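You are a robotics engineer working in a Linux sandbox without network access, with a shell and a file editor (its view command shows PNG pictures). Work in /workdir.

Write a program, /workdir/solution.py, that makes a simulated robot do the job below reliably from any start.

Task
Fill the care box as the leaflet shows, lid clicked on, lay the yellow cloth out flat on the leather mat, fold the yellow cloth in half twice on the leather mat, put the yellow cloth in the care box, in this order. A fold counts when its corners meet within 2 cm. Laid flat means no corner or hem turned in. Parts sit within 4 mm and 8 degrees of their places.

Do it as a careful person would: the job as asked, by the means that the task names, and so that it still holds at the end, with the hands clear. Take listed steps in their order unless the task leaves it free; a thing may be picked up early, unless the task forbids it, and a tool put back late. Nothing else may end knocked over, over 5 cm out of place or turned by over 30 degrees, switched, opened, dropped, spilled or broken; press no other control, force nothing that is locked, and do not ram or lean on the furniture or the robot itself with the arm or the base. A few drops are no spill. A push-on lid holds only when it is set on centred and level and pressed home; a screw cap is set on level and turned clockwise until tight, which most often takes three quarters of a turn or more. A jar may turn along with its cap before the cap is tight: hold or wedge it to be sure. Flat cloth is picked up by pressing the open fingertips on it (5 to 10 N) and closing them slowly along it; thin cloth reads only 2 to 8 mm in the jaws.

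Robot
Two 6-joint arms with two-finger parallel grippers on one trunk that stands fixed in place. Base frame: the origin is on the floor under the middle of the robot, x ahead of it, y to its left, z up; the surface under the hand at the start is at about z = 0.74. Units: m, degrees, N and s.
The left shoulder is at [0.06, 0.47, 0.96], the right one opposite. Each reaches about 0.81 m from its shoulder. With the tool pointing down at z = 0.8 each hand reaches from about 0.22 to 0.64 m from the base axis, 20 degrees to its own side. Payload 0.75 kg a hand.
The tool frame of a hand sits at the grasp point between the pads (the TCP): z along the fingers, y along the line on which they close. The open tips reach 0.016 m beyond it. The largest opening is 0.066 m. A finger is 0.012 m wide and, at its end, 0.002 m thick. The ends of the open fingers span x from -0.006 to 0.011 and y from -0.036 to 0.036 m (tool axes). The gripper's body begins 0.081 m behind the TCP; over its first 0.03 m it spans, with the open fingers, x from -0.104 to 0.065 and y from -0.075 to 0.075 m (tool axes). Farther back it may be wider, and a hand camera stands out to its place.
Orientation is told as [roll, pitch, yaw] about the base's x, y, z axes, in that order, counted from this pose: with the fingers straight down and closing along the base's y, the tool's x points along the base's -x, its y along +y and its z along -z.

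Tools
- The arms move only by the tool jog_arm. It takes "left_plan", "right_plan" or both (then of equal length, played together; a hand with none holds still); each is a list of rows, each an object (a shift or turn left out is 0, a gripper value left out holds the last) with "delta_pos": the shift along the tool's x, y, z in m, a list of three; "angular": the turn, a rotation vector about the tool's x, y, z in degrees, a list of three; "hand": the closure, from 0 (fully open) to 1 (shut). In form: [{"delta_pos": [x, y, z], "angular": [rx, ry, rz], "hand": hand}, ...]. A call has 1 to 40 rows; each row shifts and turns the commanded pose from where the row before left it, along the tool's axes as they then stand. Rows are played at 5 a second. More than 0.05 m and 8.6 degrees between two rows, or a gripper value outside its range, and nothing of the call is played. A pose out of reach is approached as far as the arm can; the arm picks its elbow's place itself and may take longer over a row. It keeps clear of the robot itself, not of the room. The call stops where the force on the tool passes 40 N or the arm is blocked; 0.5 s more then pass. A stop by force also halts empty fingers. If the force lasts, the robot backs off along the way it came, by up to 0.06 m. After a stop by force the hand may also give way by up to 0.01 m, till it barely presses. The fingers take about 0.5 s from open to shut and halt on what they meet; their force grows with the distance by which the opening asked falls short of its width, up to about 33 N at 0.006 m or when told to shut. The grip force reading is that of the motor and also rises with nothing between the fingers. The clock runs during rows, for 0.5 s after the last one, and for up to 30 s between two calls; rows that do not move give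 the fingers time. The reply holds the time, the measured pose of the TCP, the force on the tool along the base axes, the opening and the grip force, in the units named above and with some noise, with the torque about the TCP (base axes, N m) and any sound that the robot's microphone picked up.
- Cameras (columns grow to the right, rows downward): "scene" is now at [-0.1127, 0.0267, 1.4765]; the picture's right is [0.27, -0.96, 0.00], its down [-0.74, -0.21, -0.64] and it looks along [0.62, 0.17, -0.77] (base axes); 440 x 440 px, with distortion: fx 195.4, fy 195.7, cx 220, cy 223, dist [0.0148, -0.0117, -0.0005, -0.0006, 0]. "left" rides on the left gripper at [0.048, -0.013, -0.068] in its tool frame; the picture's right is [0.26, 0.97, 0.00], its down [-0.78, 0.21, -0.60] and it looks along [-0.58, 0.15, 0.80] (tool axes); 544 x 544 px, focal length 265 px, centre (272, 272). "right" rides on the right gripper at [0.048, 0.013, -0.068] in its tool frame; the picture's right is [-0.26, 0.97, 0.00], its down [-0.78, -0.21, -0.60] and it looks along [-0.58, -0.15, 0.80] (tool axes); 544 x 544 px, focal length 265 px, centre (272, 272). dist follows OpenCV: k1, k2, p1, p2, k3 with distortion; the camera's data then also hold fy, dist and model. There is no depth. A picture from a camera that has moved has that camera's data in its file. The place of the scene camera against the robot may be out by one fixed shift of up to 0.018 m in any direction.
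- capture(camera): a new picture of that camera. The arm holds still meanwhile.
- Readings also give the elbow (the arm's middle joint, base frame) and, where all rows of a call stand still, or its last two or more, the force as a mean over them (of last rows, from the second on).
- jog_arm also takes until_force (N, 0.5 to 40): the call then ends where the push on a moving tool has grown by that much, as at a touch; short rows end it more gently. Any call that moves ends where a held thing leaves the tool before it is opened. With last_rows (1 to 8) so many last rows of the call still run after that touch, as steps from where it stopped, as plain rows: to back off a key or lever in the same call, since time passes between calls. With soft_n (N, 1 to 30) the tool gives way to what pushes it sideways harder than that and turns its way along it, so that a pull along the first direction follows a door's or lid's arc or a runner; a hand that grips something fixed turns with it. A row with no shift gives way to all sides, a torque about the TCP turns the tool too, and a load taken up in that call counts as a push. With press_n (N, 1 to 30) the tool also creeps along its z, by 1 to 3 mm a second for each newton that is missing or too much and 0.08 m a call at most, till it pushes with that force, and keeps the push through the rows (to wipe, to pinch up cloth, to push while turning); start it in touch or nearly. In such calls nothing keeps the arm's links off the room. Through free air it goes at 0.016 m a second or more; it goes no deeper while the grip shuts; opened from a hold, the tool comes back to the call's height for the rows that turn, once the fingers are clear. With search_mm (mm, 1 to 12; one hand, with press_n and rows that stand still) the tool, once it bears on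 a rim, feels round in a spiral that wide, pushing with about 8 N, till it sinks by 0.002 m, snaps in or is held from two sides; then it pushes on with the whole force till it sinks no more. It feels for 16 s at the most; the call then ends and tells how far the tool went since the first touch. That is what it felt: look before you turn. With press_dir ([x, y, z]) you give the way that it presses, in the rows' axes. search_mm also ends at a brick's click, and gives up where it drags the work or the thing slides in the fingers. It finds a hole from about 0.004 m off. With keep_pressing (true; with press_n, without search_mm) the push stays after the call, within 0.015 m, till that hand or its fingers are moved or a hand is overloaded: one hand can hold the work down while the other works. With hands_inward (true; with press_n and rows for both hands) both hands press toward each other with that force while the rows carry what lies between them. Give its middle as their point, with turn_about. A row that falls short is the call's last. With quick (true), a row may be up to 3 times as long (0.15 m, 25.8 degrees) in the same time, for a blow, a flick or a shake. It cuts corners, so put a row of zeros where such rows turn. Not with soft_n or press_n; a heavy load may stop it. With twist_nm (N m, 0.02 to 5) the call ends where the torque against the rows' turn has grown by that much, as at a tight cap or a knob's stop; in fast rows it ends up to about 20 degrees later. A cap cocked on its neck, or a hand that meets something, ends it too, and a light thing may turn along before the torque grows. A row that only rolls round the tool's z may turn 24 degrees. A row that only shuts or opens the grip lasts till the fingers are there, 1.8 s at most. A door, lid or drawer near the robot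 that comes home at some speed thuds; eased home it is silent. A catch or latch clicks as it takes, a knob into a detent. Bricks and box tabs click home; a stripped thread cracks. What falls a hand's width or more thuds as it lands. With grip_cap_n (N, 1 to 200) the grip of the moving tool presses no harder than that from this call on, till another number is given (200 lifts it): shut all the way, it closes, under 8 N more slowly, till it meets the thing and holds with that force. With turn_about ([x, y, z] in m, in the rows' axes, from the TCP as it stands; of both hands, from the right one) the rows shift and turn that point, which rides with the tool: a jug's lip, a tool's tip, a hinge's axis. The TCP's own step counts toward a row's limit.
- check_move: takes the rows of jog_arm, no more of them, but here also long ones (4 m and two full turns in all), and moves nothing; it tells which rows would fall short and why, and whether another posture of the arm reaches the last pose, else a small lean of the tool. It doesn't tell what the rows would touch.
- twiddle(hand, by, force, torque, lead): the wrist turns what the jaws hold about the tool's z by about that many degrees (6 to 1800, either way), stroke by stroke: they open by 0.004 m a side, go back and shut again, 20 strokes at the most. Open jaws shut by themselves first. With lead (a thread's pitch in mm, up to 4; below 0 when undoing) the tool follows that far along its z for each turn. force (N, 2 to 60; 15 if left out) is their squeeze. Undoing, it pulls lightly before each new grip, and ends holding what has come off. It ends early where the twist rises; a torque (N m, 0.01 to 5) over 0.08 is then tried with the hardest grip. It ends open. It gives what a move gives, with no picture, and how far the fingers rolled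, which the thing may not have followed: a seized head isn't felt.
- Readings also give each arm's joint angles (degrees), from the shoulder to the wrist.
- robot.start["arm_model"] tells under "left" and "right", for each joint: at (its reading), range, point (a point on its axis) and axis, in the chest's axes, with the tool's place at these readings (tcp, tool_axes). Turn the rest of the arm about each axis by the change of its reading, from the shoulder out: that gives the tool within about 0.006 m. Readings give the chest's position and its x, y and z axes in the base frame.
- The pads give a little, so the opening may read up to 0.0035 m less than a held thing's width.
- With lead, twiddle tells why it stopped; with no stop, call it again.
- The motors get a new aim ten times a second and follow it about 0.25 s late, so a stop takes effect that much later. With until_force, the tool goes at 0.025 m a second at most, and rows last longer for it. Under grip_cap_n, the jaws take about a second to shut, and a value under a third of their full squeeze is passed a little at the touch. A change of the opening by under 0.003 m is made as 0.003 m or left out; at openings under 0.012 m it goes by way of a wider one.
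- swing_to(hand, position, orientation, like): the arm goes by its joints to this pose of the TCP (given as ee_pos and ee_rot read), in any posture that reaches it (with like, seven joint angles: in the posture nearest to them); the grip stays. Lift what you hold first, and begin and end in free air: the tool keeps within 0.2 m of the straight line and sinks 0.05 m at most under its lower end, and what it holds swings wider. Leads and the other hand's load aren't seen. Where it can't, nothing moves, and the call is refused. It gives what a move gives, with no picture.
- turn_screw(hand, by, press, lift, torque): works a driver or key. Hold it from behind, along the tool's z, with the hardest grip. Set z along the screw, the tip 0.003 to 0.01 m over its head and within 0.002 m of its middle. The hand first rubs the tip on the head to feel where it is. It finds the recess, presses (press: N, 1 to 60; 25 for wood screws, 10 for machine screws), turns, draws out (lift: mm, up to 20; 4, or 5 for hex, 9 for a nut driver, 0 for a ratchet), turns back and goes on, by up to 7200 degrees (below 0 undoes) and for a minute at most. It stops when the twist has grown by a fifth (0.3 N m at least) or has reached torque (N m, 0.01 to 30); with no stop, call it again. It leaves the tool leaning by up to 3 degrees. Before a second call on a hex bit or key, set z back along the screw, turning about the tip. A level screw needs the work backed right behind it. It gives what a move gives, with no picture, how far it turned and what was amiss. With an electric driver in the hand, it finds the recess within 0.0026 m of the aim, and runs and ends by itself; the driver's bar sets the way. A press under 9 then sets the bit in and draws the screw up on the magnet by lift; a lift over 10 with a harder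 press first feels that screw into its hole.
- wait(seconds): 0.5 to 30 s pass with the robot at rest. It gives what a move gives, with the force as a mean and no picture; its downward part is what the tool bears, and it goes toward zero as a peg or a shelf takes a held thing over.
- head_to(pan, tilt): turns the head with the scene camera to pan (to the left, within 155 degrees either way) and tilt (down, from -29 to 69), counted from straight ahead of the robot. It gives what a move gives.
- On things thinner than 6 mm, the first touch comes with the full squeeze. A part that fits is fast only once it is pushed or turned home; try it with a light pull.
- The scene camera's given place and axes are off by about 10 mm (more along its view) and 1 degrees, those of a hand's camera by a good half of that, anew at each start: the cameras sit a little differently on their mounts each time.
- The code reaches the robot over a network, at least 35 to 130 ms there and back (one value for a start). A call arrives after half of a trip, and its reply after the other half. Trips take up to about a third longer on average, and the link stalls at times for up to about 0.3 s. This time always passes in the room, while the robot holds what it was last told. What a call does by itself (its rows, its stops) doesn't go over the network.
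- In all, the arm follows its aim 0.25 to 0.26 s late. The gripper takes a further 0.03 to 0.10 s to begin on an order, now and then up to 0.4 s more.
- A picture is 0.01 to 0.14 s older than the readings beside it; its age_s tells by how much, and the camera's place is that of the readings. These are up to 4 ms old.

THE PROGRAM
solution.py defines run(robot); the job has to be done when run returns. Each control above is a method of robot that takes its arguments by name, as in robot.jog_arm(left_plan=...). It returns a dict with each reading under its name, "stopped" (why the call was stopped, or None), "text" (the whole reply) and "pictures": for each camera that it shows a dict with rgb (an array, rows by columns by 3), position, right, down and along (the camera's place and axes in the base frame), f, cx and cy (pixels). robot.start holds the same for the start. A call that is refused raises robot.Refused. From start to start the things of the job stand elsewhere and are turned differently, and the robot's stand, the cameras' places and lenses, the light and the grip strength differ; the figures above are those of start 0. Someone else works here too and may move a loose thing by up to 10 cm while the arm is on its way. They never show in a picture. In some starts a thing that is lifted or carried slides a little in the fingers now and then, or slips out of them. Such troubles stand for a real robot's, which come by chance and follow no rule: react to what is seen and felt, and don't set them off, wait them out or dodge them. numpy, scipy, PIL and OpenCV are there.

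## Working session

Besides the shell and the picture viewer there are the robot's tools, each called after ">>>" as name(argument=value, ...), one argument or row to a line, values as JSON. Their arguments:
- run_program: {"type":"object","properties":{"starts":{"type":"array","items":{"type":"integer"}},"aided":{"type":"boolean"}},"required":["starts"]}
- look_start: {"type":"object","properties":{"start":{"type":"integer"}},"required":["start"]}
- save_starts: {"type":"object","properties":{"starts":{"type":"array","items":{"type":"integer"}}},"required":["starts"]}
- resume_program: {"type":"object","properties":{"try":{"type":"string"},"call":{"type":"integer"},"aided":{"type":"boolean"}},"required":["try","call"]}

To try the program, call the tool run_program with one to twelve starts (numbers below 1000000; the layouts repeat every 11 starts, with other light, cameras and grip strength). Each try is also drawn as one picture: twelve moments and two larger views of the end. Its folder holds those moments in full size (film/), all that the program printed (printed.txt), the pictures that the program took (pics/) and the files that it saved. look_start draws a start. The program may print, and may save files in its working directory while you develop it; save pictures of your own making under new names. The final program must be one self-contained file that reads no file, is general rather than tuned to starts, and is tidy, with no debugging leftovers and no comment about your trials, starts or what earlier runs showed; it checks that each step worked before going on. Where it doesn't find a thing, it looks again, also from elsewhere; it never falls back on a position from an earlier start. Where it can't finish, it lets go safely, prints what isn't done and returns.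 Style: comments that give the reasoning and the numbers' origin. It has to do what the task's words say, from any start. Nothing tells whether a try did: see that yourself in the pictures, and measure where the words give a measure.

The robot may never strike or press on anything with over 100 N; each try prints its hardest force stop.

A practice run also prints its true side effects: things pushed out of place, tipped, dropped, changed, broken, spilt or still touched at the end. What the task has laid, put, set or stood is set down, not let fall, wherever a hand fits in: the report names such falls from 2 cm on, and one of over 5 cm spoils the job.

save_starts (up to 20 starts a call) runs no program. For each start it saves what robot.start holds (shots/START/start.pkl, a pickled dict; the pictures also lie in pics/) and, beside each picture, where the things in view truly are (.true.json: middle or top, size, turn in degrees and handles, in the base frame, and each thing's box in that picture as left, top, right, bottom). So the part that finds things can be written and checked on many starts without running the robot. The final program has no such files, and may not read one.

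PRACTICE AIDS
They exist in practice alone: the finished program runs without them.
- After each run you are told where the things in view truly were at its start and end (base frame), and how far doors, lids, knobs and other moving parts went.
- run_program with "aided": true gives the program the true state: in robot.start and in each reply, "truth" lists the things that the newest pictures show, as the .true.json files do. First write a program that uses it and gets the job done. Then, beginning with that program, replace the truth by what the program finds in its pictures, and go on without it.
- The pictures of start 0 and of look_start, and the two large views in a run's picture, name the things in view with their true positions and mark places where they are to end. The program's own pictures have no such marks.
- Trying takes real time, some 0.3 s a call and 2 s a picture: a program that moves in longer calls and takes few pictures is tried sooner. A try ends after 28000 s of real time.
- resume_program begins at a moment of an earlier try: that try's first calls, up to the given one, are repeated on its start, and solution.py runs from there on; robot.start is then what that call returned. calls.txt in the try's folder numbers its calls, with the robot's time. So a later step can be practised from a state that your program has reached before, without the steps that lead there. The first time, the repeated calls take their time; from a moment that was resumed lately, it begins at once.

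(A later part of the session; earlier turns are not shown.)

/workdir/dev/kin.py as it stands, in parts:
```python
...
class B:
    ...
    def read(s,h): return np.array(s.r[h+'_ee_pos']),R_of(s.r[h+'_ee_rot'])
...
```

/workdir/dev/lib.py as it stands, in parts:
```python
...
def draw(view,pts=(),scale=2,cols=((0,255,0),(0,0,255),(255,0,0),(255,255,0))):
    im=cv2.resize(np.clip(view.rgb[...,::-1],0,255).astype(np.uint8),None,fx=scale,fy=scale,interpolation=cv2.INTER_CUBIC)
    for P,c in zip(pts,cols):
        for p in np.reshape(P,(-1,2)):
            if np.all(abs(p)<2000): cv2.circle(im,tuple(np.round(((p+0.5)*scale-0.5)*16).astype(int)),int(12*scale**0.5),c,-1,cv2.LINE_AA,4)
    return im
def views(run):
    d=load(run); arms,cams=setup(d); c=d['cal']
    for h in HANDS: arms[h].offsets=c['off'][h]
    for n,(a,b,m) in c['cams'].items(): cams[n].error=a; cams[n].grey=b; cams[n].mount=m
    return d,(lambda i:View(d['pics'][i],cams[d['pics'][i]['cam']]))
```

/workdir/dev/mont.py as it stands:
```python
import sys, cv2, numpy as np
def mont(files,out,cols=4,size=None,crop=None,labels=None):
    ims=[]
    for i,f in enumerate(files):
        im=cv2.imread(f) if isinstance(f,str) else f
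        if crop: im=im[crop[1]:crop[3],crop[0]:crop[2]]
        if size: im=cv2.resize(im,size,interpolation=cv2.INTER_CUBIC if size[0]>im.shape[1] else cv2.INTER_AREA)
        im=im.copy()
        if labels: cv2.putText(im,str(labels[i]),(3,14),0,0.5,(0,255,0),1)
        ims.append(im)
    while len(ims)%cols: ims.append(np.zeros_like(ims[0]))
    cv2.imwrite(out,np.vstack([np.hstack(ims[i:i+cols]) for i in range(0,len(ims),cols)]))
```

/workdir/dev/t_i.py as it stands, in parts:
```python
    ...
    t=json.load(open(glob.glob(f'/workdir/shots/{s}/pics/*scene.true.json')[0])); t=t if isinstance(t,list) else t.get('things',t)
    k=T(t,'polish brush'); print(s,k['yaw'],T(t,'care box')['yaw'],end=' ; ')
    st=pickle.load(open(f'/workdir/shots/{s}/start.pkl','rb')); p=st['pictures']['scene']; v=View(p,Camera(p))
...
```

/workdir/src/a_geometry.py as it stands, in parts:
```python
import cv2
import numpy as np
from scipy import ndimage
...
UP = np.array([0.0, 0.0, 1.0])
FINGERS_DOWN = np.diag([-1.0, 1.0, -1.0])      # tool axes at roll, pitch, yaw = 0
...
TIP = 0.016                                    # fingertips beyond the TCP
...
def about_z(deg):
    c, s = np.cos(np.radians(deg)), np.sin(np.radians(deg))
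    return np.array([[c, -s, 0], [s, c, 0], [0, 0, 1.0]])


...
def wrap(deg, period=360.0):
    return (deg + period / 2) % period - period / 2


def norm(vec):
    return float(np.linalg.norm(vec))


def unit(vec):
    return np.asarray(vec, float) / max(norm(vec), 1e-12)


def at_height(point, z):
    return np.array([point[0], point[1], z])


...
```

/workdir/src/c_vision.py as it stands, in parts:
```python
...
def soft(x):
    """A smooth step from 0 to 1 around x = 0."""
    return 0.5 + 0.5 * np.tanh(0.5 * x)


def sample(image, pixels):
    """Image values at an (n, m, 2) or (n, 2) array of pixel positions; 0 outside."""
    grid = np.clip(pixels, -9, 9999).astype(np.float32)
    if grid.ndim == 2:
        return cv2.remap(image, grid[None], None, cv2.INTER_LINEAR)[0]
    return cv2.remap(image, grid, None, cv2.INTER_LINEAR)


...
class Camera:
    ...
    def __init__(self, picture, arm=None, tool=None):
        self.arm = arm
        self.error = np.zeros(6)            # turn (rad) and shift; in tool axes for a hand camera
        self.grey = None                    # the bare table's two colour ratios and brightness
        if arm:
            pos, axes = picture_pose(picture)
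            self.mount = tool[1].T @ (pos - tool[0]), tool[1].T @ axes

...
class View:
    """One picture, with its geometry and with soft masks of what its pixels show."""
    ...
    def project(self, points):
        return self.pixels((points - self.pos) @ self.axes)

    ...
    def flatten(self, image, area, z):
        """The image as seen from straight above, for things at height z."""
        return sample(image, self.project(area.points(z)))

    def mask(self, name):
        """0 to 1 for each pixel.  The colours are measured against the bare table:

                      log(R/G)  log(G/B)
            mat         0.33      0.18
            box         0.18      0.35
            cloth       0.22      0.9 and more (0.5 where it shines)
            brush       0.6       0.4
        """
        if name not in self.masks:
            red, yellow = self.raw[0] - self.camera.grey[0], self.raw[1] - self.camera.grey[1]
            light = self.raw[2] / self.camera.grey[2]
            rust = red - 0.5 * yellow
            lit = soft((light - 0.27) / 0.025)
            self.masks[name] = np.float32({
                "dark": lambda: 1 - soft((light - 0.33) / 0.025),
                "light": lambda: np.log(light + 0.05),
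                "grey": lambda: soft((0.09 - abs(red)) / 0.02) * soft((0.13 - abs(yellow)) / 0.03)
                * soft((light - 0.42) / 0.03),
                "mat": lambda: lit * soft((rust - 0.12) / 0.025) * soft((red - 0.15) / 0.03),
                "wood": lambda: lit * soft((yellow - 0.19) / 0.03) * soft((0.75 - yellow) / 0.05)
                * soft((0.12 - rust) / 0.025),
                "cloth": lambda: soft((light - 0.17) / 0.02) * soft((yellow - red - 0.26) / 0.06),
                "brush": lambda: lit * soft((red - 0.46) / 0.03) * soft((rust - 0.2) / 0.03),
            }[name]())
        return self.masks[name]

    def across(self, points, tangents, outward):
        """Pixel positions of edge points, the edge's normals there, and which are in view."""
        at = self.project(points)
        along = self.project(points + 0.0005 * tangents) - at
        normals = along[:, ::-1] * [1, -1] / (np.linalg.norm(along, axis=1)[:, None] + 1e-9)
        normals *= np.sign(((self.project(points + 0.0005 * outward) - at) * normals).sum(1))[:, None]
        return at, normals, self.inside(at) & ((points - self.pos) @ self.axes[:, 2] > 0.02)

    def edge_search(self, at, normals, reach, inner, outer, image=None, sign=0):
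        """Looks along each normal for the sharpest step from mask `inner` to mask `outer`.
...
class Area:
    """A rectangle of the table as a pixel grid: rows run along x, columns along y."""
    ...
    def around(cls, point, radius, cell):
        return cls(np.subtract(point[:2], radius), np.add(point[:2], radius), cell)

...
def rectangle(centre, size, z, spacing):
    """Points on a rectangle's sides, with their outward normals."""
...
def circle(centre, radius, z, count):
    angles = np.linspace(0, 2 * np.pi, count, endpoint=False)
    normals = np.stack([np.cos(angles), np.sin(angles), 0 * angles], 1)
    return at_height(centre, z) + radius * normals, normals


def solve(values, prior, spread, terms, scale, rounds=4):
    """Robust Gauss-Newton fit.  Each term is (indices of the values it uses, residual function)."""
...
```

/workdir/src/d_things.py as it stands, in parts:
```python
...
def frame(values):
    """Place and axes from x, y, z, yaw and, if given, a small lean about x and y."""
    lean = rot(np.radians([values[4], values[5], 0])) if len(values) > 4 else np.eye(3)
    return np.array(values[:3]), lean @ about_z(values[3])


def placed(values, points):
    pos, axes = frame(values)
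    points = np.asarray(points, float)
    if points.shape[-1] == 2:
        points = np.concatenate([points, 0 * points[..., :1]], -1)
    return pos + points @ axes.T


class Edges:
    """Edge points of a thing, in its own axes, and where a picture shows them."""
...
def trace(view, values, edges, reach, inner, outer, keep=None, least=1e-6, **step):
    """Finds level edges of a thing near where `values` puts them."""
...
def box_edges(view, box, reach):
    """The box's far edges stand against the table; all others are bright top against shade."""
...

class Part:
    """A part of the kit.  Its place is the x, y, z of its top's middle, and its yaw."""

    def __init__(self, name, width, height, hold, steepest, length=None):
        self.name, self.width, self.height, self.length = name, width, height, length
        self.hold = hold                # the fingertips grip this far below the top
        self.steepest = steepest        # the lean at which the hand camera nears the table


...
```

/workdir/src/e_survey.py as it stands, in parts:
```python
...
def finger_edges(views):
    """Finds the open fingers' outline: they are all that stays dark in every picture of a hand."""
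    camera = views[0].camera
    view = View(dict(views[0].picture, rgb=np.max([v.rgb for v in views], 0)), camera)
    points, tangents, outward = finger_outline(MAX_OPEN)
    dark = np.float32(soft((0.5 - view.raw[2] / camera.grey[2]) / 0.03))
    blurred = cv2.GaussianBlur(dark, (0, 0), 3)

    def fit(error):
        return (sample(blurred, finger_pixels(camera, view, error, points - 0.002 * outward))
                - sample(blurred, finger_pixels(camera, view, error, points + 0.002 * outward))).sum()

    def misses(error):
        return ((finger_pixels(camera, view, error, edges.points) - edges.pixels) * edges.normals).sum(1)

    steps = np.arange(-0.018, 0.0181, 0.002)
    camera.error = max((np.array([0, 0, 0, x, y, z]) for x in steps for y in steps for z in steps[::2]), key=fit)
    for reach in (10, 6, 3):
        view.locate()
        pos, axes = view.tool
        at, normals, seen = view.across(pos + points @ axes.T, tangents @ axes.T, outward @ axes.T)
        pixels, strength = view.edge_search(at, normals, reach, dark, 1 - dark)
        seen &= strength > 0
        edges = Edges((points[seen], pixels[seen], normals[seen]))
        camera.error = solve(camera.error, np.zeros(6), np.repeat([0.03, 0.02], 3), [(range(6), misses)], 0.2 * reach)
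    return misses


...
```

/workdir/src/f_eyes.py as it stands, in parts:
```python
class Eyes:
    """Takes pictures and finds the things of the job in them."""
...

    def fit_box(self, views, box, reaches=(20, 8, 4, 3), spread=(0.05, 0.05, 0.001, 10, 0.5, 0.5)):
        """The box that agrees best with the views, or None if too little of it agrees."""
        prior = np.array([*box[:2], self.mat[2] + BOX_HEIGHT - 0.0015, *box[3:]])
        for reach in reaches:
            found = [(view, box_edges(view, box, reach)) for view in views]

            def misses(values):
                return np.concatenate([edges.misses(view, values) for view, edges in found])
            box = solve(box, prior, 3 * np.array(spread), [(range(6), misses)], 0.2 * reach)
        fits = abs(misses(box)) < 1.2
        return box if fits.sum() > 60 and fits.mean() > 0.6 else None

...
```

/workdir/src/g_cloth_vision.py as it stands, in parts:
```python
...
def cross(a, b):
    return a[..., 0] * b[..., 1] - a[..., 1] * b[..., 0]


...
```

View /workdir/dev/m.png

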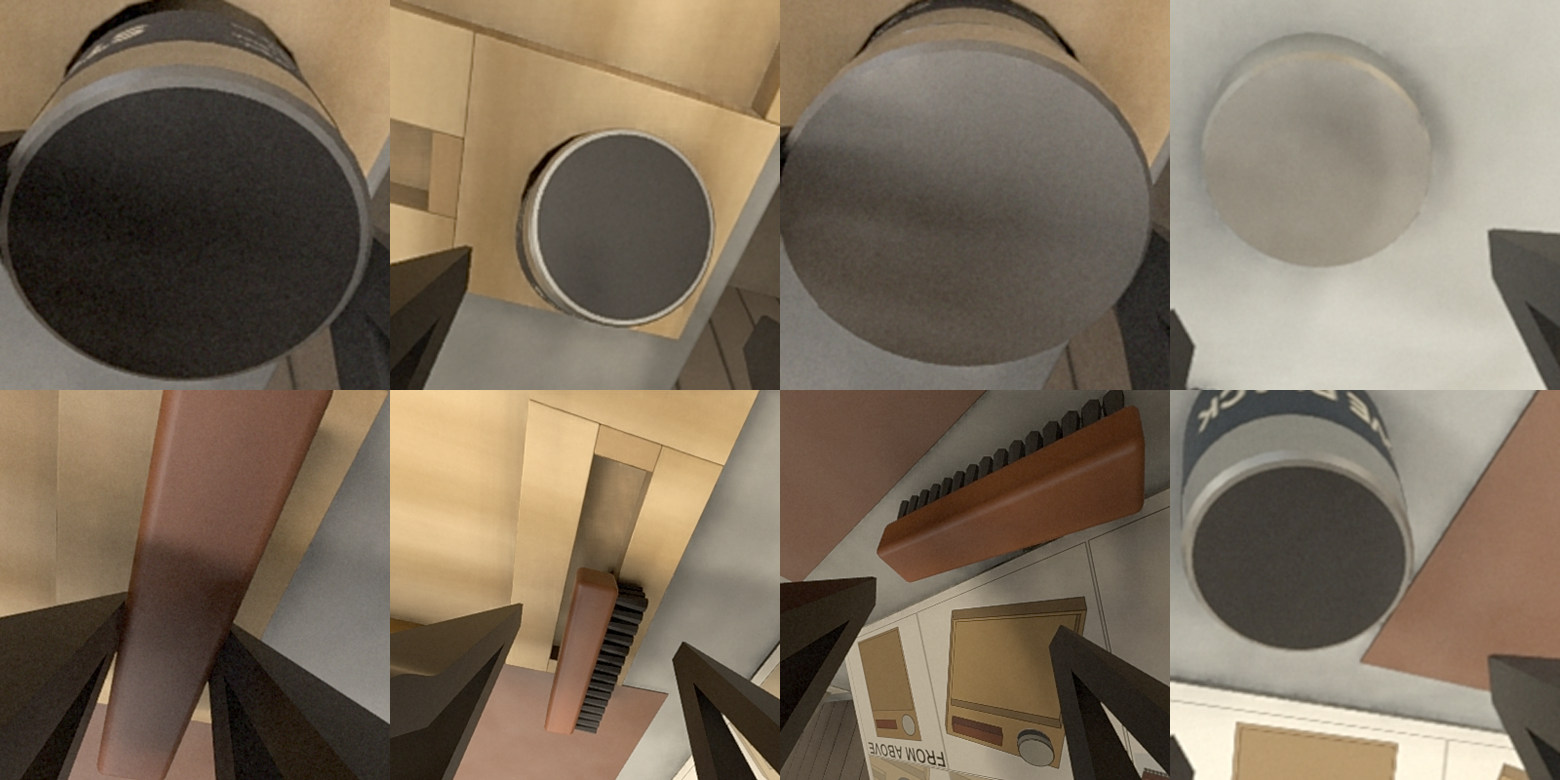

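```bash
cd /workdir; python3 - <<'E'
s=open('src/d_things.py').read(); s=s[:s.index('class Part:')].rstrip()+'\n'; open('src/d_things.py','w').write(s)
s=open('src/c_vision.py').read()
s=s.replace("""        self.grey = None                    # the bare table's two colour ratios and brightness
""","""        self.grey = None                    # the bare table's two colour ratios and brightness
        self.fingers = None                 # the pixels that a hand's open fingers hide
""")
s=s.replace("""    def mask(self, name):""","""    def shows(self, area, z):
        \"\"\"1 where the area is in the picture and not behind the open fingers.\"\"\"
        hidden = self.camera.fingers
        return self.flatten(np.ones(self.rgb.shape[:2], np.float32) if hidden is None else 1 - hidden, area, z)

    def edge_field(self, area, z):
        \"\"\"Cosine and sine of twice the edges' direction on a level plane; faint edges count too.\"\"\"
        logs = self.flatten(np.log(cv2.GaussianBlur(self.rgb, (0, 0), 0.8) + 10), area, z)
        pixel = norm(at_height(area.low + area.cell * np.array(area.shape) / 2, z) - self.pos) / self.picture["f"]
        gx, gy = (g * pixel / area.cell for g in np.gradient(logs, axis=(0, 1)))
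        power = (gx * gx + gy * gy).sum(2) + 3 * 0.015 ** 2        # the grain is about 0.01 a pixel
        return (gx * gx - gy * gy).sum(2) / power, 2 * (gx * gy).sum(2) / power

    def mask(self, name):""")
s=s.replace("""                "brush": lambda:""","""                "reddish": lambda: soft((light - 0.1) / 0.02) * soft((rust - 0.1) / 0.025),
                "any": lambda: np.ones_like(light),
                "brush": lambda:""").replace('"brush": lambda: lit * soft','"brush": lambda: soft((light - 0.17) / 0.02) * soft')
open('src/c_vision.py','w').write(s)
s=open('src/e_survey.py').read()
s=s.replace("""    blurred = cv2.GaussianBlur(dark, (0, 0), 3)
""","""    camera.fingers = cv2.dilate(np.float32(dark > 0.5), np.ones((9, 9)))
    blurred = cv2.GaussianBlur(dark, (0, 0), 3)
""")
open('src/e_survey.py','w').write(s)
s=open('dev/lib.py').read()
s=s.replace("    return d,(lambda i","""    for h in HANDS:
        P=[p for p in d['pics'][:18] if p['cam']==h]
        if len(P)>5: cams[h].fingers=cv2.dilate(np.float32(np.max([p['rgb'] for p in P],0).mean(2)<0.5*cams[h].grey[2]),np.ones((9,9)))
    return d,(lambda i""")
s+='''
def tpose(d,i,name,start):
    t=[o for o in d['pics'][i]['truth'] if o['name']==name]
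    if not t: return None
    t=t[0]; m=d['cal']['mat']; p=at_height(t['centre'],t['foot_top_z'][1])-[0.455,0.195+0.05*(start%11==8),0.742]
    return np.r_[placed(m,p),t['yaw']+m[3],t['tilt'],0]
'''
open('dev/lib.py','w').write(s)
E
cat > src/d_tparts.py <<'E'


class Part:
    """A part of the kit.  Its place is the x, y, z of its top's middle, its yaw and its lean."""

    length = None

    def __init__(self, name, width, height, hold, steepest):
        self.name, self.width, self.height = name, width, height
        self.hold = hold                # the fingertips grip this far below the top
        self.steepest = steepest        # the lean at which the hand camera nears the table

    def outline_match(self, view, area, z, yaws=(0,)):
        """For each yaw and each place of the area, how well the top's outline shows there (up to 1)."""
        cos, sin = (np.float32(f) for f in view.edge_field(area, z))
        half, scores = int(np.hypot(self.width, self.length or 0) / 2 / area.cell) + 3, []
        for yaw in yaws:
            points, normals = (v @ about_z(yaw).T for v in self.top())
            cells = tuple(np.round(points[:, :2] / area.cell).astype(int).T + half)
            twice, score = 2 * np.arctan2(normals[:, 1], normals[:, 0]), 0
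            for field, weights in ((cos, np.cos(twice)), (sin, np.sin(twice))):
                kernel = np.zeros((2 * half + 1,) * 2, np.float32)
                np.add.at(kernel, cells, weights / len(weights))
                score = score + cv2.filter2D(field, -1, kernel, borderType=cv2.BORDER_CONSTANT)
            scores.append(score)
        return np.array(scores)

    def fit(self, views, place, spread, reaches=(8, 4, 2.5)):
        """The place that agrees best with the views, and the share of the outline that is found there."""
        prior = np.array(place, float)
        for reach in reaches:
            found = [(view, *self.edges(view, place, reach)) for view in views]

            def misses(values):
                return np.concatenate([edges.misses(view, values) for view, edges, _ in found])
            place = solve(place, prior, 3 * np.array(spread), [(range(6), misses)], 0.25 * reach)
        return place, (abs(misses(place)) < 1.2).sum() / max(sum(count for *_, count in found), 30)


class Round(Part):
    """The tin, known by the black disc of polish, or its lid, known by the edge of its top."""

    def __init__(self, *sizes, disc, black):
        super().__init__(*sizes)
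        self.disc, self.black = disc, black

    def top(self):
        return circle((0, 0), self.disc, 0.0, 90)

    def colour_match(self, view, area, z):
        light = view.raw[2] / view.camera.grey[2]
        plain = soft((0.2 - abs(view.raw[1] - view.camera.grey[1])) / 0.04)
        fits = plain * soft((0.55 - light if self.black else light - 0.33) / 0.04)
        return cv2.GaussianBlur(view.flatten(np.float32(fits), area, z), (0, 0), 0.009 / area.cell)

    def edges(self, view, place, reach):
        step = dict(image=view.mask("light"), sign=1, least=0.04) if self.black else dict(least=2.5)
        every = view.mask("any")
        return Edges(trace(view, place, self.top(), reach, every, every, **step)), 90


class Brush(Part):
    """The brush, known by its red-brown back: a block with rounded edges."""

    length, rounding = 0.106, 0.003

    def __init__(self, *sizes, block, aside=0.0):
        super().__init__(*sizes)
        self.block = np.array([self.length, *block])
        self.middle = np.array([0, aside, -block[1] / 2])

    def top(self):
        return rectangle(self.middle[:2], self.block[:2] - 0.001, 0.0, 0.002)

    def colour_match(self, view, area, z):
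        return cv2.GaussianBlur(view.flatten(view.mask("brush"), area, z - 0.006), (0, 0), 0.006 / area.cell)

    def edges(self, view, place, reach):
        """The block's silhouette runs along the edges between a face that is seen and one that is not."""
        pos, axes = frame(place)
        eye, half = (view.pos - pos) @ axes - self.middle, self.block / 2 - self.rounding
        points, tangents, outward = [], [], []
        for along, first, second in ((0, 1, 2), (1, 2, 0), (2, 0, 1)):
            for a, b in ((1, 1), (1, -1), (-1, 1), (-1, -1)):
                if (a * eye[first] > half[first]) == (b * eye[second] > half[second]):
                    continue
                tangent, point = np.eye(3)[along], np.zeros(3)
                point[[first, second]] = a * half[first], b * half[second]
                normal = unit(np.cross(tangent, eye - point))
                normal *= np.sign(normal @ point)
                for s in np.linspace(-half[along], half[along], 25 if along == 0 else 8):
                    points.append(self.middle + point + s * tangent + self.rounding * normal)
                    tangents.append(tangent)
                    outward.append(normal)
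        points = np.array(points)
        at, normals, seen = view.across(placed(place, points), tangents @ axes.T, outward @ axes.T)
        pixels, strength = view.edge_search(at, normals, reach, view.mask("reddish"), view.mask("any"))
        found = seen & (strength > 3)
        return Edges((points[found], pixels[found], normals[found])), seen.sum()


# The tin and the brush stand 0.020 and 0.017 out of the box, so the fingers stay above it.
TIN = Round("tin", 0.052, 0.038, 0.014, 50, disc=0.0245, black=True)
LID = Round("lid", 0.057, 0.011, 0.009, 40, disc=0.028, black=False)
BRUSH = Brush("brush", 0.024, 0.035, 0.012, 50, block=(0.024, 0.017))
FALLEN_BRUSH = Brush("brush", 0.035, 0.024, 0.016, 45, block=(0.017, 0.024), aside=-0.009)   # bristles to its +y
E
cd dev; cat > t_p.py <<'E'
from lib import *
RUNS=['052_start7','052_start10','053_start3','053_start6','053_start8','053_start9','053_start15']
N={'tin':'polish tin','lid':'polish tin lid','brush':'polish brush'}
if __name__=='__main__':
  for r in RUNS:
    d,V=views(r); st=int(r.split('start')[1]); A=Area((0.26,-0.42),(0.74,0.64),0.002); out=r[4:]
    i0=[i for i,p in enumerate(d['pics']) if p['tag']=='overview'][0]; W=[i for i,p in enumerate(d['pics']) if p['tag']=='wide']
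    for part in(TIN,LID,BRUSH):
        t=tpose(d,i0,N[part.name],st); z=0.741+part.height; out+=' | '+part.name
        for idx in([i0],[i0]+W):
            S=0;Wt=0
            for i in idx:
                v=V(i); w=cv2.erode(v.shows(A,z),np.ones((25,25)))
                s=part.colour_match(v,A,z)*(1 if part.length else np.maximum(part.outline_match(v,A,z)[0],0))
                S=S+w*s; Wt=Wt+w
            S=S/(Wt+0.3); near=np.linalg.norm(A.points(0)[...,:2]-t[:2],axis=2)<(0.06 if part.length else 0.025)
            k=np.unravel_index((S*near).argmax(),S.shape); o=np.unravel_index((S*~near).argmax(),S.shape)
            out+=' %.2f/%.2f e%d'%(S[k],S[o],1000*norm(A.place(*k)-t[:2]))+(str(A.place(*o).round(2)) if S[o]>0.8*S[k] else '')
    print(out)
E
python3 t_p.py
```

```text
start7 | tin 0.65/0.34 e2 0.49/0.30 e3 | lid 0.50/0.69 e6[ 0.42 -0.35] 0.53/0.70 e0[ 0.51 -0.3 ] | brush 0.39/0.05 e26 0.54/0.03 e28
start10 | tin 0.63/0.60 e1[ 0.31 -0.34] 0.63/0.60 e1[ 0.31 -0.34] | lid 0.65/0.70 e16[ 0.32 -0.26] 0.73/0.71 e5[ 0.51 -0.3 ] | brush 0.43/0.05 e12 0.49/0.05 e16
start3 | tin 0.50/0.43 e4[0.62 0.18] 0.65/0.35 e1 | lid 0.69/0.71 e14[ 0.31 -0.26] 0.68/0.71 e1[ 0.31 -0.26] | brush 0.28/0.05 e21 0.42/0.04 e30
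start6 | tin 0.58/0.44 e2 0.67/0.42 e0 | lid 0.69/0.71 e15[ 0.32 -0.26] 0.67/0.71 e2[ 0.32 -0.26] | brush 0.60/0.06 e28 0.66/0.19 e28
start8 | tin 0.70/0.47 e1 0.51/0.39 e1 | lid 0.67/0.72 e9[ 0.31 -0.2 ] 0.61/0.72 e2[ 0.31 -0.2 ] | brush 0.58/0.35 e11 0.70/0.23 e27
start9 | tin 0.65/0.45 e0 0.73/0.36 e2 | lid 0.68/0.72 e13[ 0.32 -0.26] 0.67/0.72 e5[ 0.5 -0.3] | brush 0.56/0.07 e20 0.57/0.04 e32
start15 | tin 0.66/0.39 e1 0.48/0.35 e10 | lid 0.69/0.71 e10[ 0.33 -0.26] 0.66/0.72 e1[ 0.51 -0.3 ] | brush 0.32/0.06 e22 0.61/0.19 e21
```

```bash
cd /workdir; python3 - <<'E'
s=open('src/d_tparts.py').read()
old=s[s.index("    def colour_match(self, view, area, z):\n        light"):s.index("    def edges(self, view, place, reach):\n        step")]
new='''    def match(self, view, area, z):
        """A round edge about a plain, colourless disc; the drip pans are as large, but not plain."""
        size = 2 * int((self.disc - 0.006) / area.cell) + 1
        kernel = np.float32(cv2.getStructuringElement(cv2.MORPH_ELLIPSE, (size, size)))
        light, yellow = (view.flatten(f, area, z) for f in (view.mask("light"), view.raw[1] - view.camera.grey[1]))
        mean, square, yellow = (cv2.filter2D(np.float32(f), -1, kernel / kernel.sum()) for f in (light, light ** 2, yellow))
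        plain = np.exp(-np.sqrt(np.maximum(square - mean ** 2, 0)) / 0.3)
        shade = soft((-0.55 - mean if self.black else mean + 0.95) / 0.07)
        return plain * shade * soft((0.25 - abs(yellow)) / 0.04) * self.outline_match(view, area, z)[0]

'''
s=s.replace(old,new)
s=s.replace('''    def colour_match(self, view, area, z):
        return cv2.GaussianBlur(view.flatten(view.mask("brush"), area, z - 0.006), (0, 0), 0.006 / area.cell)''','''    def match(self, view, area, z):
        return 2 * cv2.GaussianBlur(view.flatten(view.mask("brush"), area, z - 0.008), (0, 0), 0.02 / area.cell)''')
open('src/d_tparts.py','w').write(s)
s=open('dev/t_p.py').read()
s=s.replace("part.colour_match(v,A,z)*(1 if part.length else np.maximum(part.outline_match(v,A,z)[0],0))","part.match(v,A,z)").replace("0.64),0.002)","0.64),0.0015)").replace("(25,25)","(31,31)").replace("0.06 if","0.08 if")
open('dev/t_p.py','w').write(s)
E
cd dev; python3 t_p.py
```

```text
start7 | tin 0.47/0.24 e1 0.39/0.22 e0 | lid 0.46/0.41 e4[ 0.5 -0.3] 0.52/0.34 e0 | brush 0.26/0.05 e17 0.55/0.05 e15
start10 | tin 0.42/0.37 e1[ 0.48 -0.29] 0.50/0.37 e2 | lid 0.50/0.41 e7[ 0.5 -0.3] 0.65/0.38 e4 | brush 0.36/0.06 e10 0.51/0.05 e17
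start3 | tin 0.33/0.27 e4[ 0.46 -0.28] 0.54/0.20 e1 | lid 0.58/0.38 e12 0.62/0.36 e1 | brush 0.16/0.05 e14 0.35/0.05 e5
start6 | tin 0.41/0.31 e0 0.58/0.26 e1 | lid 0.56/0.39 e11 0.63/0.37 e1 | brush 0.59/0.07 e9 0.68/0.07 e24
start8 | tin 0.63/0.32 e1 0.43/0.24 e1 | lid 0.58/0.37 e10 0.55/0.36 e2 | brush 0.59/0.13 e9 0.80/0.12 e11
start9 | tin 0.49/0.29 e1 0.62/0.21 e2 | lid 0.63/0.37 e12 0.60/0.36 e5 | brush 0.49/0.07 e18 0.57/0.06 e16
start15 | tin 0.47/0.27 e1 0.28/0.20 e4 | lid 0.60/0.38 e9 0.57/0.37 e0 | brush 0.19/0.07 e9 0.49/0.05 e7
```

```bash
cd /workdir; python3 - <<'E'
s=open('src/d_tparts.py').read()
s=s.replace('''        return place, (abs(misses(place)) < 1.2).sum() / max(sum(count for *_, count in found), 30)
''','''        return place, (abs(misses(place)) < 1.2).sum() / max(sum(count for *_, count in found), 30)

    def measure(self, view, near, radius, yaws=(0,), spread=(0.01, 0.01, 0.002, 5, 1, 1)):
        """Finds the part within `radius` of a place, in a close picture.  Returns as fit() does."""
        area = Area.around(near, radius + max(self.width, self.length or 0) / 2, 0.001)
        scores = self.outline_match(view, area, near[2], yaws) + self.match(view, area, near[2])
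        scores *= np.linalg.norm(area.points(near[2]) - near[:3], axis=2) < radius
        turn, row, col = np.unravel_index(scores.argmax(), scores.shape)
        return self.fit([view], [*area.place(row, col), near[2], yaws[turn], 0, 0], spread)
''')
open('src/d_tparts.py','w').write(s)
E
cd dev; cat > t_q.py <<'E'
from t_p import *
P={'tin':TIN,'lid':LID,'brush':BRUSH}; rng=np.random.default_rng(0); ims=[]
for name in sys.argv[1].split(','):
 for r in RUNS:
  d,V=views(r); st=int(r.split('start')[1]); part=P[name]; out=name+' '+r[9:]
  for i,p in enumerate(d['pics']):
    if p['tag']==sys.argv[2]+' '+name:
        t=tpose(d,i,N[name],st)
        if t is None or t[4]>10: continue
        v=V(i); g=t+np.r_[rng.normal(0,0.008,2),0,0,0,0]
        if sys.argv[2]=='hover': f,sh=part.measure(v,g,0.04,range(0,180,4) if part.length else (0,),spread=(.01,.01,.004,5,1,1))
        else: f,sh=part.measure(v,t+[0,0,0.002,0,0,0],0.012,(t[3],),spread=(.01,.01,.01,5,10,10))
        out+=' | %s%s %.1f t%d>%.1f %.2f'%(p['cam'][0],(1000*(f[:3]-t[:3])).round(1),wrap(f[3]-t[3],180) if part.length else 0,t[4],norm(f[4:]),sh)
        E_,_=part.edges(v,f,2.5); ims.append(draw(v,[v.project(placed(f,E_.points)),E_.pixels],1)[:360,90:450])
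  print(out)
mont(ims[:15],'/workdir/dev/m.png',5,size=(310,310))
E
python3 t_q.py tin,lid,brush hover; python3 t_q.py brush,lid,tin over
```

```text
tin 7 | r[ 2.7  0.8 -2.5] 0.0 t0>0.5 1.00 | l[ 2.1 -1.1 -2.9] 0.0 t0>0.2 1.00
tin 10 | r[ 0.   0.4 -3.6] 0.0 t0>0.5 1.00 | l[ 1.8 -0.6 -4.1] 0.0 t0>0.2 1.00
tin 3 | l[-0.8  1.1 -2. ] 0.0 t3>3.0 0.56 | l[ 2.   0.4 -1.1] 0.0 t0>0.4 1.00
tin 6 | r[ 0.6  0.5 -2. ] 0.0 t0>0.3 1.00 | l[ 0.7 -0.9 -3.6] 0.0 t0>0.3 1.00
tin 8 | l[ 4.4 -1.5 -2.2] 0.0 t0>0.1 1.00 | l[ 3.6 -1.2 -2.6] 0.0 t0>0.2 1.00
tin 9 | r[ 1.8 -1.5 -3.8] 0.0 t0>0.2 1.00 | l[ 1.5 -0.4 -2.1] 0.0 t0>0.2 1.00
tin 15 | r[ 0.7  1.  -3.3] 0.0 t0>0.9 1.00 | l[ 1.8 -1.7 -3.4] 0.0 t0>0.1 1.00
lid 7
lid 10 | r[-2.3 -3.1 -2.3] 0.0 t0>1.4 0.67 | l[ 2.1 -1.3 -4.8] 0.0 t0>0.4 0.98
lid 3 | r[ 1.8  1.3 -0.9] 0.0 t0>0.4 0.83 | l[ 1.6 -0.7 -1.8] 0.0 t0>0.7 1.00
lid 6 | r[-1.5 -1.1 -1.1] 0.0 t0>0.4 0.90 | l[ 1.3 -0.7 -4.1] 0.0 t0>0.5 1.00
lid 8 | r[3.5 3.8 0.8] 0.0 t0>1.1 0.92 | l[ 3.1 -1.2 -3.5] 0.0 t0>0.6 0.91
lid 9 | r[-4.5 -2.6 -0.3] 0.0 t0>4.2 0.76 | l[ 1.7  0.1 -3.4] 0.0 t0>0.4 0.99
lid 15 | r[-1.  -1.1 -2. ] 0.0 t0>1.0 0.89 | l[ 5.7 -5.4 -1.5] 0.0 t0>1.5 0.87
brush 7
brush 10 | r[-2.2 -1.8  0.5] -1.1 t0>2.5 0.93 | l[ 0.2  0.7 -2.1] -0.2 t0>2.3 0.77
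brush 3 | r[9.4 1.1 0.4] 0.0 t0>0.2 0.79 | l[1.3 0.8 1.4] -0.4 t0>1.5 0.71
brush 6 | l[-2.3 -0.6  3.3] 3.1 t0>3.4 0.68 | l[-0.9  0.1 -1.4] 0.5 t0>2.0 0.83
brush 8 | l[0.2 1.7 1.5] -0.1 t0>0.9 0.85
brush 9 | r[-2.9 -3.1  0.6] -1.4 t0>3.0 0.94
brush 15
brush 7
brush 10 | l[ 0.7 13.3 -1.2] -5.0 t0>15.6 0.46
brush 3 | l[ 1.9  1.5 -1.6] -2.8 t0>11.9 0.51
brush 6 | l[-0.8  0.3  1. ] -0.2 t0>0.9 0.78
brush 8
brush 9
brush 15
lid 7
lid 10 | l[-2.7 -2.2 -0.7] 0.0 t4>6.0 0.73
lid 3 | l[-4.  -3.   1.9] 0.0 t0>7.4 0.57
lid 6 | l[-10.4  -4.2   1.1] 0.0 t8>2.6 0.49
lid 8 | l[-4.6 -3.  -0.4] 0.0 t5>5.2 0.62
lid 9 | l[-2.5  0.9 -1.6] 0.0 t0>7.2 0.64
lid 15 | l[-40.5 -40.5   2. ] 0.0 t0>0.0 0.00
tin 7 | l[-38. -38.   2.] 0.0 t0>0.0 0.00
tin 10 | l[ 1.3  1.2 -1.4] 0.0 t0>0.2 1.00
tin 3 | l[-1.8  0.8 -1.4] 0.0 t1>4.3 0.62
tin 6
tin 8 | l[ 1.   1.4 -1.6] 0.0 t0>0.6 0.98
tin 9 | l[-1.5  1.3 -0.5] 0.0 t0>4.1 0.50
tin 15 | l[ 0.2  1.1 -0. ] 0.0 t1>0.5 1.00
```

```bash
cd /workdir; python3 - <<'E'
s=open('src/c_vision.py').read()
old=s[s.index("    def edge_field(self"):s.index("    def mask(self")]
new='''    def edge_field(self, area=None, z=None):
        """Cosine and sine of twice the edges' direction, in the picture or on a level plane.

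        Faint edges count as much as strong ones, down to the grain of about 0.01 a pixel.
        """
        logs = np.log(cv2.GaussianBlur(self.rgb, (0, 0), 0.8) + 10)
        if area is None:
            gy, gx = np.gradient(logs, axis=(0, 1))
        else:
            middle = at_height(area.low + area.cell * np.array(area.shape) / 2, z)
            cells = norm(middle - self.pos) / self.picture["f"] / area.cell
            gx, gy = (g * cells for g in np.gradient(self.flatten(logs, area, z), axis=(0, 1)))
        power = (gx * gx + gy * gy).sum(2) + 3 * 0.015 ** 2
        return np.float32((gx * gx - gy * gy).sum(2) / power), np.float32(2 * (gx * gy).sum(2) / power)

    def from_hand(self):
        """The same view in axes that ride with the hand: origin at the TCP, level if the hand is."""
        view, axes = copy.copy(self), self.tool[1] @ FINGERS_DOWN
        view.pos, view.axes = (self.pos - self.tool[0]) @ axes, axes.T @ self.axes
        return view

'''
s=s.replace(old,new); open('src/c_vision.py','w').write(s)
s=open('src/a_geometry.py').read(); s=s.replace("import cv2\n","import copy\nimport itertools\n\nimport cv2\n"); open('src/a_geometry.py','w').write(s)
E
cat > src/d_tparts.py <<'E'


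def steps(reach, size):
    return np.arange(-reach, reach + 0.1 * size, size)


class Part:
    """A part of the kit.  Its place is the x, y, z of its top's middle, its yaw and its lean."""

    length = None

    def __init__(self, name, width, height, hold, steepest):
        self.name, self.width, self.height = name, width, height
        self.hold = hold                # the fingertips grip this far below the top
        self.steepest = steepest        # the lean at which the hand camera nears the table

    def top_match(self, view, area, z, yaws=(0,)):
        """For each yaw and each place of the area, how well the top's edge shows there (up to 1)."""
        fields = view.edge_field(area, z)
        half, scores = int(np.hypot(self.width, self.length or 0) / 2 / area.cell) + 3, []
        for yaw in yaws:
            points, normals = (v @ about_z(yaw).T for v in self.top())
            cells = tuple(np.round(points[:, :2] / area.cell).astype(int).T + half)
            twice, score = 2 * np.arctan2(normals[:, 1], normals[:, 0]), 0
            for field, weights in zip(fields, (np.cos(twice), np.sin(twice))):
                kernel = np.zeros((2 * half + 1,) * 2, np.float32)
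                np.add.at(kernel, cells, weights / len(weights))
                score = score + cv2.filter2D(field, -1, kernel, borderType=cv2.BORDER_CONSTANT)
            scores.append(score)
        return np.array(scores)

    def in_picture(self, view, place):
        """The outline's points in the part's own axes, and what View.across() tells of them."""
        pos, axes = frame(place)
        points, tangents, outward = self.outline((view.pos - pos) @ axes)
        return points, *view.across(pos + points @ axes.T, tangents @ axes.T, outward @ axes.T)

    def search(self, view, place, shifts, turns):
        """Tries all shifts (x, y, z) with all turns (yaw, lean, lean) on the picture's edges."""
        cos, sin = view.edge_field()
        inner, best = self.inner(view, place), (-1.0, place)
        shifts = np.array(list(itertools.product(*shifts)))
        for turn in itertools.product(*turns):
            turned = place + np.r_[0, 0, 0, turn]
            points, _, normals, _ = self.in_picture(view, turned)
            at = view.project(placed(turned, points) + shifts[:, None])
            twice = 2 * np.arctan2(normals[:, 1], normals[:, 0])
            scores = ((sample(cos, at) * np.cos(twice) + sample(sin, at) * np.sin(twice))
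                      * sample(inner, at - 3 * normals)).mean(1)
            if scores.max() > best[0]:
                best = scores.max(), turned + np.r_[shifts[scores.argmax()], 0, 0, 0]
        return best[1]

    def fit(self, view, place, prior, spread):
        """The place that agrees best with the edges nearby, and the share of the outline found there."""
        for reach in (4, 3, 2):
            points, at, normals, seen = self.in_picture(view, place)
            pixels, strength = view.edge_search(at, normals, reach, self.inner(view, place), view.mask("any"))
            found = seen & (strength > 2.5)
            edges = Edges((points[found], pixels[found], normals[found]))
            place = solve(place, np.array(prior, float), 3 * np.array(spread),
                          [(range(6), lambda values: edges.misses(view, values))], 0.3 * reach)
        return place, (abs(edges.misses(view, place)) < 1).sum() / max(seen.sum(), 0.7 * len(seen))

    def measure(self, view, near, radius, yaws=(0,)):
        """Finds the standing part within `radius` of a place, in a close picture."""
        area = Area.around(near, radius + max(self.width, self.length or 0) / 2, 0.001)
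        scores = self.top_match(view, area, near[2], yaws) + self.match(view, area, near[2])
        scores *= np.linalg.norm(area.points(near[2]) - near[:3], axis=2) < radius
        turn, row, col = np.unravel_index(scores.argmax(), scores.shape)
        prior = np.array([*area.place(row, col), near[2], yaws[turn], 0, 0])
        place = self.search(view, prior, [steps(0.012, 0.00075)] * 2 + [steps(0.002, 0.002)],
                            [steps(4, 2) if self.length else [0], [0], [0]])
        return self.fit(view, place, prior, (0.01, 0.01, 0.001, 5, 0.3, 0.3))

    def measure_held(self, view, expected):
        """The place against the hand.  Between the pads a part can only slide and swivel."""
        view, slides = view.from_hand(), steps(0.012, 0.0005)
        place = self.search(view, np.array(expected, float), [slides, steps(0.0005, 0.0005), slides[::3]],
                            [[0], [0], steps(15, 1.5)])
        return self.fit(view, place, expected, (0.01, 0.0005, 0.01, 0.3, 0.3, 10))


class Round(Part):
    """The tin, known by the black disc of polish, or its lid, known by its edges."""

    def __init__(self, *sizes, disc, black):
        super().__init__(*sizes)
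        self.disc, self.black = disc, black

    def top(self):
        return circle((0, 0), self.disc, 0.0, 90)

    def outline(self, eye):
        points, outward = self.top()
        if not self.black:              # the near side of the lid's lower edge
            low, _ = circle((0, 0), self.width / 2, -self.height, 90)
            near = ((eye - low) * outward).sum(1) > 0.1 * norm(eye)
            points, outward = np.r_[points, low[near]], np.r_[outward, outward[near]]
        return points, np.cross(UP, outward), outward

    def inner(self, view, place):
        if not self.black:
            return view.mask("any")
        disc = sample(view.mask("light"), view.project(placed(place, 0.6 * self.top()[0])))
        return np.float32(soft((np.percentile(disc, 70) + 0.3 - view.mask("light")) / 0.05))

    def match(self, view, area, z):
        """A round edge about a plain, colourless disc; the drip pans are as large, but not plain."""
        size = 2 * int((self.disc - 0.006) / area.cell) + 1
        kernel = np.float32(cv2.getStructuringElement(cv2.MORPH_ELLIPSE, (size, size)))
        light, yellow = (view.flatten(np.float32(image), area, z)
                         for image in (view.mask("light"), view.raw[1] - view.camera.grey[1]))
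        mean, square, yellow = (cv2.filter2D(image, -1, kernel / kernel.sum()) for image in (light, light ** 2, yellow))
        plain = np.exp(-np.sqrt(np.maximum(square - mean ** 2, 0)) / 0.3)
        shade = soft((-0.55 - mean if self.black else mean + 0.95) / 0.07)
        return plain * shade * soft((0.25 - abs(yellow)) / 0.04) * self.top_match(view, area, z)[0]


class Brush(Part):
    """The brush, known by its red-brown back: a block with rounded edges."""

    length, rounding = 0.106, 0.003

    def __init__(self, *sizes, block, aside=0.0):
        super().__init__(*sizes)
        self.block = np.array([self.length, *block])
        self.middle = np.array([0, aside, -block[1] / 2])

    def top(self):
        return rectangle(self.middle[:2], self.block[:2] - 0.001, 0.0, 0.002)

    def outline(self, eye):
        """The block's silhouette runs along the edges between a face that is seen and one that is not."""
        eye, half, rows = eye - self.middle, self.block / 2 - self.rounding, []
        for along, first, second in ((0, 1, 2), (1, 2, 0), (2, 0, 1)):
            for a, b in itertools.product((1, -1), repeat=2):
                if (a * eye[first] > half[first]) != (b * eye[second] > half[second]):
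                    tangent, point = np.eye(3)[along], np.zeros(3)
                    point[[first, second]] = a * half[first], b * half[second]
                    normal = unit(np.cross(tangent, eye - point))
                    normal *= np.sign(normal @ point)
                    rows += [(self.middle + point + s * tangent + self.rounding * normal, tangent, normal)
                             for s in np.linspace(-half[along], half[along], 25 if along == 0 else 10)]
        return tuple(np.array(column) for column in zip(*rows))

    def inner(self, view, place):
        return view.mask("reddish")

    def match(self, view, area, z):
        return 2 * cv2.GaussianBlur(view.flatten(view.mask("brush"), area, z - 0.008), (0, 0), 0.02 / area.cell)


# The tin and the brush stand 0.020 and 0.017 out of the box, so the fingers stay above it.
TIN = Round("tin", 0.052, 0.038, 0.014, 50, disc=0.024, black=True)
LID = Round("lid", 0.057, 0.011, 0.009, 40, disc=0.0277, black=False)
BRUSH = Brush("brush", 0.024, 0.035, 0.012, 50, block=(0.024, 0.017))
FALLEN_BRUSH = Brush("brush", 0.035, 0.024, 0.016, 45, block=(0.017, 0.024), aside=-0.009)   # bristles to its +y
E
cd dev; cat > t_q.py <<'E'
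from t_p import *
P={'tin':TIN,'lid':LID,'brush':BRUSH}; rng=np.random.default_rng(0); ims=[]
for name in sys.argv[1].split(','):
 for r in RUNS:
  d,V=views(r); st=int(r.split('start')[1]); part=P[name]; out=''
  for i,p in enumerate(d['pics']):
    if p['tag']==sys.argv[2]+' '+name:
        t=tpose(d,i,N[name],st)
        if t is None or t[4]>10: continue
        v=V(i); g=t+np.r_[rng.normal(0,0.008,2),0,0,0,0]
        if sys.argv[2]=='hover': f,sh=part.measure(v,g,0.04,range(0,180,4) if part.length else (0,)); q=f[:3]-t[:3]; a=wrap(f[3]-t[3],180)
        else:
            if not 0.02<p['state']['left_width']<0.06 or p['state']['left_finger_force']<10: continue
            f,sh=part.measure_held(v,[-0.004,0,part.hold-TIP,0,0,0]); q=f[:3]-[-0.004,0,part.hold-TIP]; a=f[3]; 
            out+=' true%s'%(1000*(v.tool[0]+v.tool[1]@FINGERS_DOWN@f[:3]-t[:3])).round(1); v=v.from_hand()
        out+=' | %s%s %.1f t%d>%.1f %.2f'%(p['cam'][0],(1000*q).round(1),a if part.length else 0,t[4],norm(f[4:]),sh)
        ims.append(draw(v,[part.in_picture(v,f)[1]],1)[:360,90:450])
  if out: print(name,r[9:],out)
mont(ims[:15],'/workdir/dev/m.png',5,size=(310,310))
E
python3 t_q.py tin,lid,brush hover; time python3 t_q.py brush,lid,tin over
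```

```text
tin 7  | r[ 1.2 -0.2  0.1] 0.0 t0>0.7 0.97 | l[ 0.7 -0.5  0.5] 0.0 t0>0.2 1.00
tin 10  | r[-1.5 -0.6 -0.8] 0.0 t0>0.4 0.92 | l[ 0.5  0.  -0.6] 0.0 t0>0.1 1.00
tin 3  | l[ 0.9  1.7 -1.3] 0.0 t3>1.6 0.66 | l[1.  0.9 1.7] 0.0 t0>0.3 1.00
tin 6  | r[-0.8 -0.4  0.2] 0.0 t0>0.2 0.99 | l[-0.4 -0.4 -0.2] 0.0 t0>0.2 1.00
tin 8  | l[ 2.5 -0.4  0.8] 0.0 t0>0.2 1.00 | l[ 2.  -0.6  1. ] 0.0 t0>0.0 1.00
tin 9  | r[-0.2 -2.4 -1.2] 0.0 t0>0.2 1.00 | l[0.5 0.  0.7] 0.0 t0>0.1 1.00
tin 15  | r[-0.9 -0.3 -0.2] 0.0 t0>0.9 0.98 | l[ 0.6 -1.3 -0. ] 0.0 t0>0.1 1.00
lid 10  | r[-2.6 -3.3 -0.6] 0.0 t0>1.0 0.52 | l[ 0.3 -0.4  0. ] 0.0 t0>0.4 0.83
lid 3  | r[1.  1.  0.4] 0.0 t0>0.1 0.55 | l[ 1.2 -0.5 -0.6] 0.0 t0>0.6 0.98
lid 6  | r[-2.3 -1.4  0.3] 0.0 t0>0.1 0.50 | l[-0.3 -0.1 -1. ] 0.0 t0>0.2 0.44
lid 8  | r[2.4 3.2 1.8] 0.0 t0>1.1 0.89 | l[ 1.3 -0.6  0.3] 0.0 t0>0.2 0.82
lid 9  | r[-1.  -1.  -1.5] 0.0 t0>1.2 0.80 | l[ 0.5  0.6 -0.2] 0.0 t0>0.2 0.90
lid 15  | r[-1.5 -1.4  0.1] 0.0 t0>0.5 0.89 | l[ 3.3 -4.   0.1] 0.0 t0>0.2 0.87
brush 10  | r[-2.3 -1.8  0.3] -1.0 t0>1.6 0.91 | l[-1.1 -1.5 -3.3] -0.1 t0>0.1 0.89
brush 3  | r[10.2  1.1  0.4] -0.0 t0>0.1 0.74 | l[ 0.2 -1.   0.1] -0.3 t0>0.3 0.77
brush 6  | l[-1.4 -0.6  2.2] 2.1 t0>1.9 0.69 | l[ 0.1 -1.  -1.8] 0.5 t0>0.4 0.79
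brush 8  | l[0.  1.5 1.4] 0.1 t0>0.1 0.80
brush 9  | r[-2.8 -3.3  0.2] -1.1 t0>2.1 0.84
brush 10  true[-0.1  0.4  0.7] | l[-1.8 -0.1 -1. ] 0.7 t0>0.6 0.87
brush 3  true[ 0.4 -0.1 -1.3] | l[3.8 0.  2.8] 0.1 t0>0.2 0.87
brush 6  true[-0.9 -2.1  0.7] | l[ 3.5 -0.2 -0.5] 0.4 t0>2.0 0.63
lid 10  true[ 1.4  0.6 -2.7] | l[-0.2  0.6 -1.7] 0.0 t4>4.8 0.81
lid 3  true[-0.5  1.9 -2.5] | l[1.4 0.2 0.8] 0.0 t0>1.1 0.72
lid 6  true[-0.3 -0.1 -5.7] | l[ 1.2 -0.1  2.5] 0.0 t8>4.9 0.58
lid 8  true[-0.3  1.1 -5. ] | l[1.6 0.4 1.7] 0.0 t5>3.6 0.92
lid 9  true[ 1.   0.8 -1.4] | l[ 0.8  0.4 -0.4] 0.0 t0>0.5 0.87
tin 10  true[0.1 0.9 0.7] | l[1.4 0.1 0.7] 0.0 t0>0.5 0.91
tin 3  true[ 0.2  2.5 -1.5] | l[1.1 0.2 2.5] 0.0 t1>1.3 0.83
tin 8  true[-1.1  0.3  1.5] | l[ 4.7 -0.4  4.1] 0.0 t0>0.9 0.87
tin 9  true[ 0.4  0.9 -0.4] | l[0.2 0.1 2.8] 0.0 t0>0.3 0.87
tin 15  true[-1.1  0.5  2.3] | l[ 2.4 -0.1  2.2] 0.0 t1>1.1 0.93
real	0m3.856s
user	0m4.187s
sys	0m0.289s
```

```bash
cd /workdir/dev; cat > t_r.py <<'E'
from t_p import *
P={'tin':TIN,'lid':LID,'brush':BRUSH}; ims=[]
for name in ('tin','lid','brush'):
 for r in RUNS:
  d,V=views(r); st=int(r.split('start')[1]); part=P[name]
  for i,p in enumerate(d['pics']):
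    if p['tag']=='over '+name and 0.02<p['state']['left_width']<0.06 and p['state']['left_finger_force']>10:
        v=V(i); e=Eyes.__new__(Eyes); e.mat=d['cal']['mat']; tb=[t for t in p['truth'] if t['name']=='care box' and 'centre' in t]; tp=T(p['truth'],N[name])
        g=np.array([0.452,e.mat[1]+0.31,e.mat[2]+0.0205,-90,0,0])
        if not tb: continue
        box=e.fit_box([v],g,spread=(0.05,0.05,0.001,10,0.2,0.2))
        if box is None: print(name,r,'none'); continue
        f,sh=part.measure_held(v,[-0.004,0,part.hold-TIP,0,0,0]); q=v.tool[0]+v.tool[1]@FINGERS_DOWN@f[:3]; E_=box_edges(v,box,3); m=abs(E_.misses(v,box))<1.2
        mine=(q-box[:3])@frame(box)[1]; tr=np.subtract(tp['centre'],tb[0]['centre'])@about_z(tb[0]['yaw']); tg=SLOT if part.length else POCKET
        print(name,r[9:],'mine',(1000*(mine[:2]-tg)).round(1),'true',(1000*(tr[:2]-tg)).round(1),'z',round(1000*(box[2]-g[2]),1),box[3:].round(1),m.sum(),m.mean().round(2))
E
python3 t_r.py
```

```text
tin 10 mine [0.8 0.5] true [1.7 1. ] z -1.1 [-90.   -0.3  -0.4] 62 0.97
tin 053_start3 none
tin 8 mine [1.3 3.2] true [0.7 3. ] z -2.0 [-89.9  -0.2  -0.3] 68 0.97
tin 053_start9 none
tin 053_start15 none
lid 052_start10 none
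lid 053_start3 none
lid 053_start6 none
lid 053_start8 none
lid 053_start9 none
brush 052_start10 none
brush 053_start3 none
brush 053_start6 none
brush 053_start8 none
```

```bash
cd /workdir; sed -i 's/def fit_box(self, views, box, reaches=(20, 8, 4, 3), spread=(0.05, 0.05, 0.001, 10, 0.5, 0.5)):/def fit_box(self, views, box, reaches=(20, 8, 4, 3), spread=(0.05, 0.05, 0.001, 10, 0.5, 0.5), least=60):/; s/fits.sum() > 60 and/fits.sum() > least and/' src/f_eyes.py; cd dev; sed -i 's/0.2,0.2))/0.2,0.2),least=20)/' t_r.py; python3 t_r.py
```

```text
tin 10 mine [0.8 0.5] true [1.7 1. ] z -1.1 [-90.   -0.3  -0.4] 62 0.97
tin 3 mine [-0.8  0.6] true [-1.3  0. ] z -2.6 [-89.7  -0.3  -0.1] 37 0.9
tin 8 mine [1.3 3.2] true [0.7 3. ] z -2.0 [-89.9  -0.2  -0.3] 68 0.97
tin 9 mine [ 0.2 -1. ] true [-0.3 -2. ] z -1.9 [-89.7  -0.4  -0.2] 47 0.94
tin 15 mine [0.2 0.5] true [-1.3  0. ] z -0.7 [-89.5  -0.1  -0.4] 54 0.96
lid 10 mine [ 0.9 -1.9] true [-0.1 -3.1] z -0.9 [-90.1  -0.3  -0.3] 53 1.0
lid 053_start3 none
lid 6 mine [1.1 1.2] true [0.7 1. ] z -0.4 [-90.   -0.3  -0.3] 38 0.95
lid 8 mine [0.5 2.5] true [0.7 2. ] z -2.2 [-89.9  -0.2  -0.2] 57 1.0
lid 9 mine [ 0.4 -0.4] true [ 0.7 -2. ] z -1.9 [-89.8  -0.3  -0.2] 43 0.98
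brush 10 mine [-1.9  0.9] true [-1.4  1.8] z -0.5 [-90.2   0.1  -0. ] 23 0.96
brush 053_start3 none
brush 6 mine [6.3 0.8] true [4.5 1. ] z -0.3 [-90.   -0.2  -0.2] 24 1.0
brush 8 mine [17.3 -0.7] true [44.5 -1. ] z -0.3 [-90.   -0.2   0.3] 41 1.0
```

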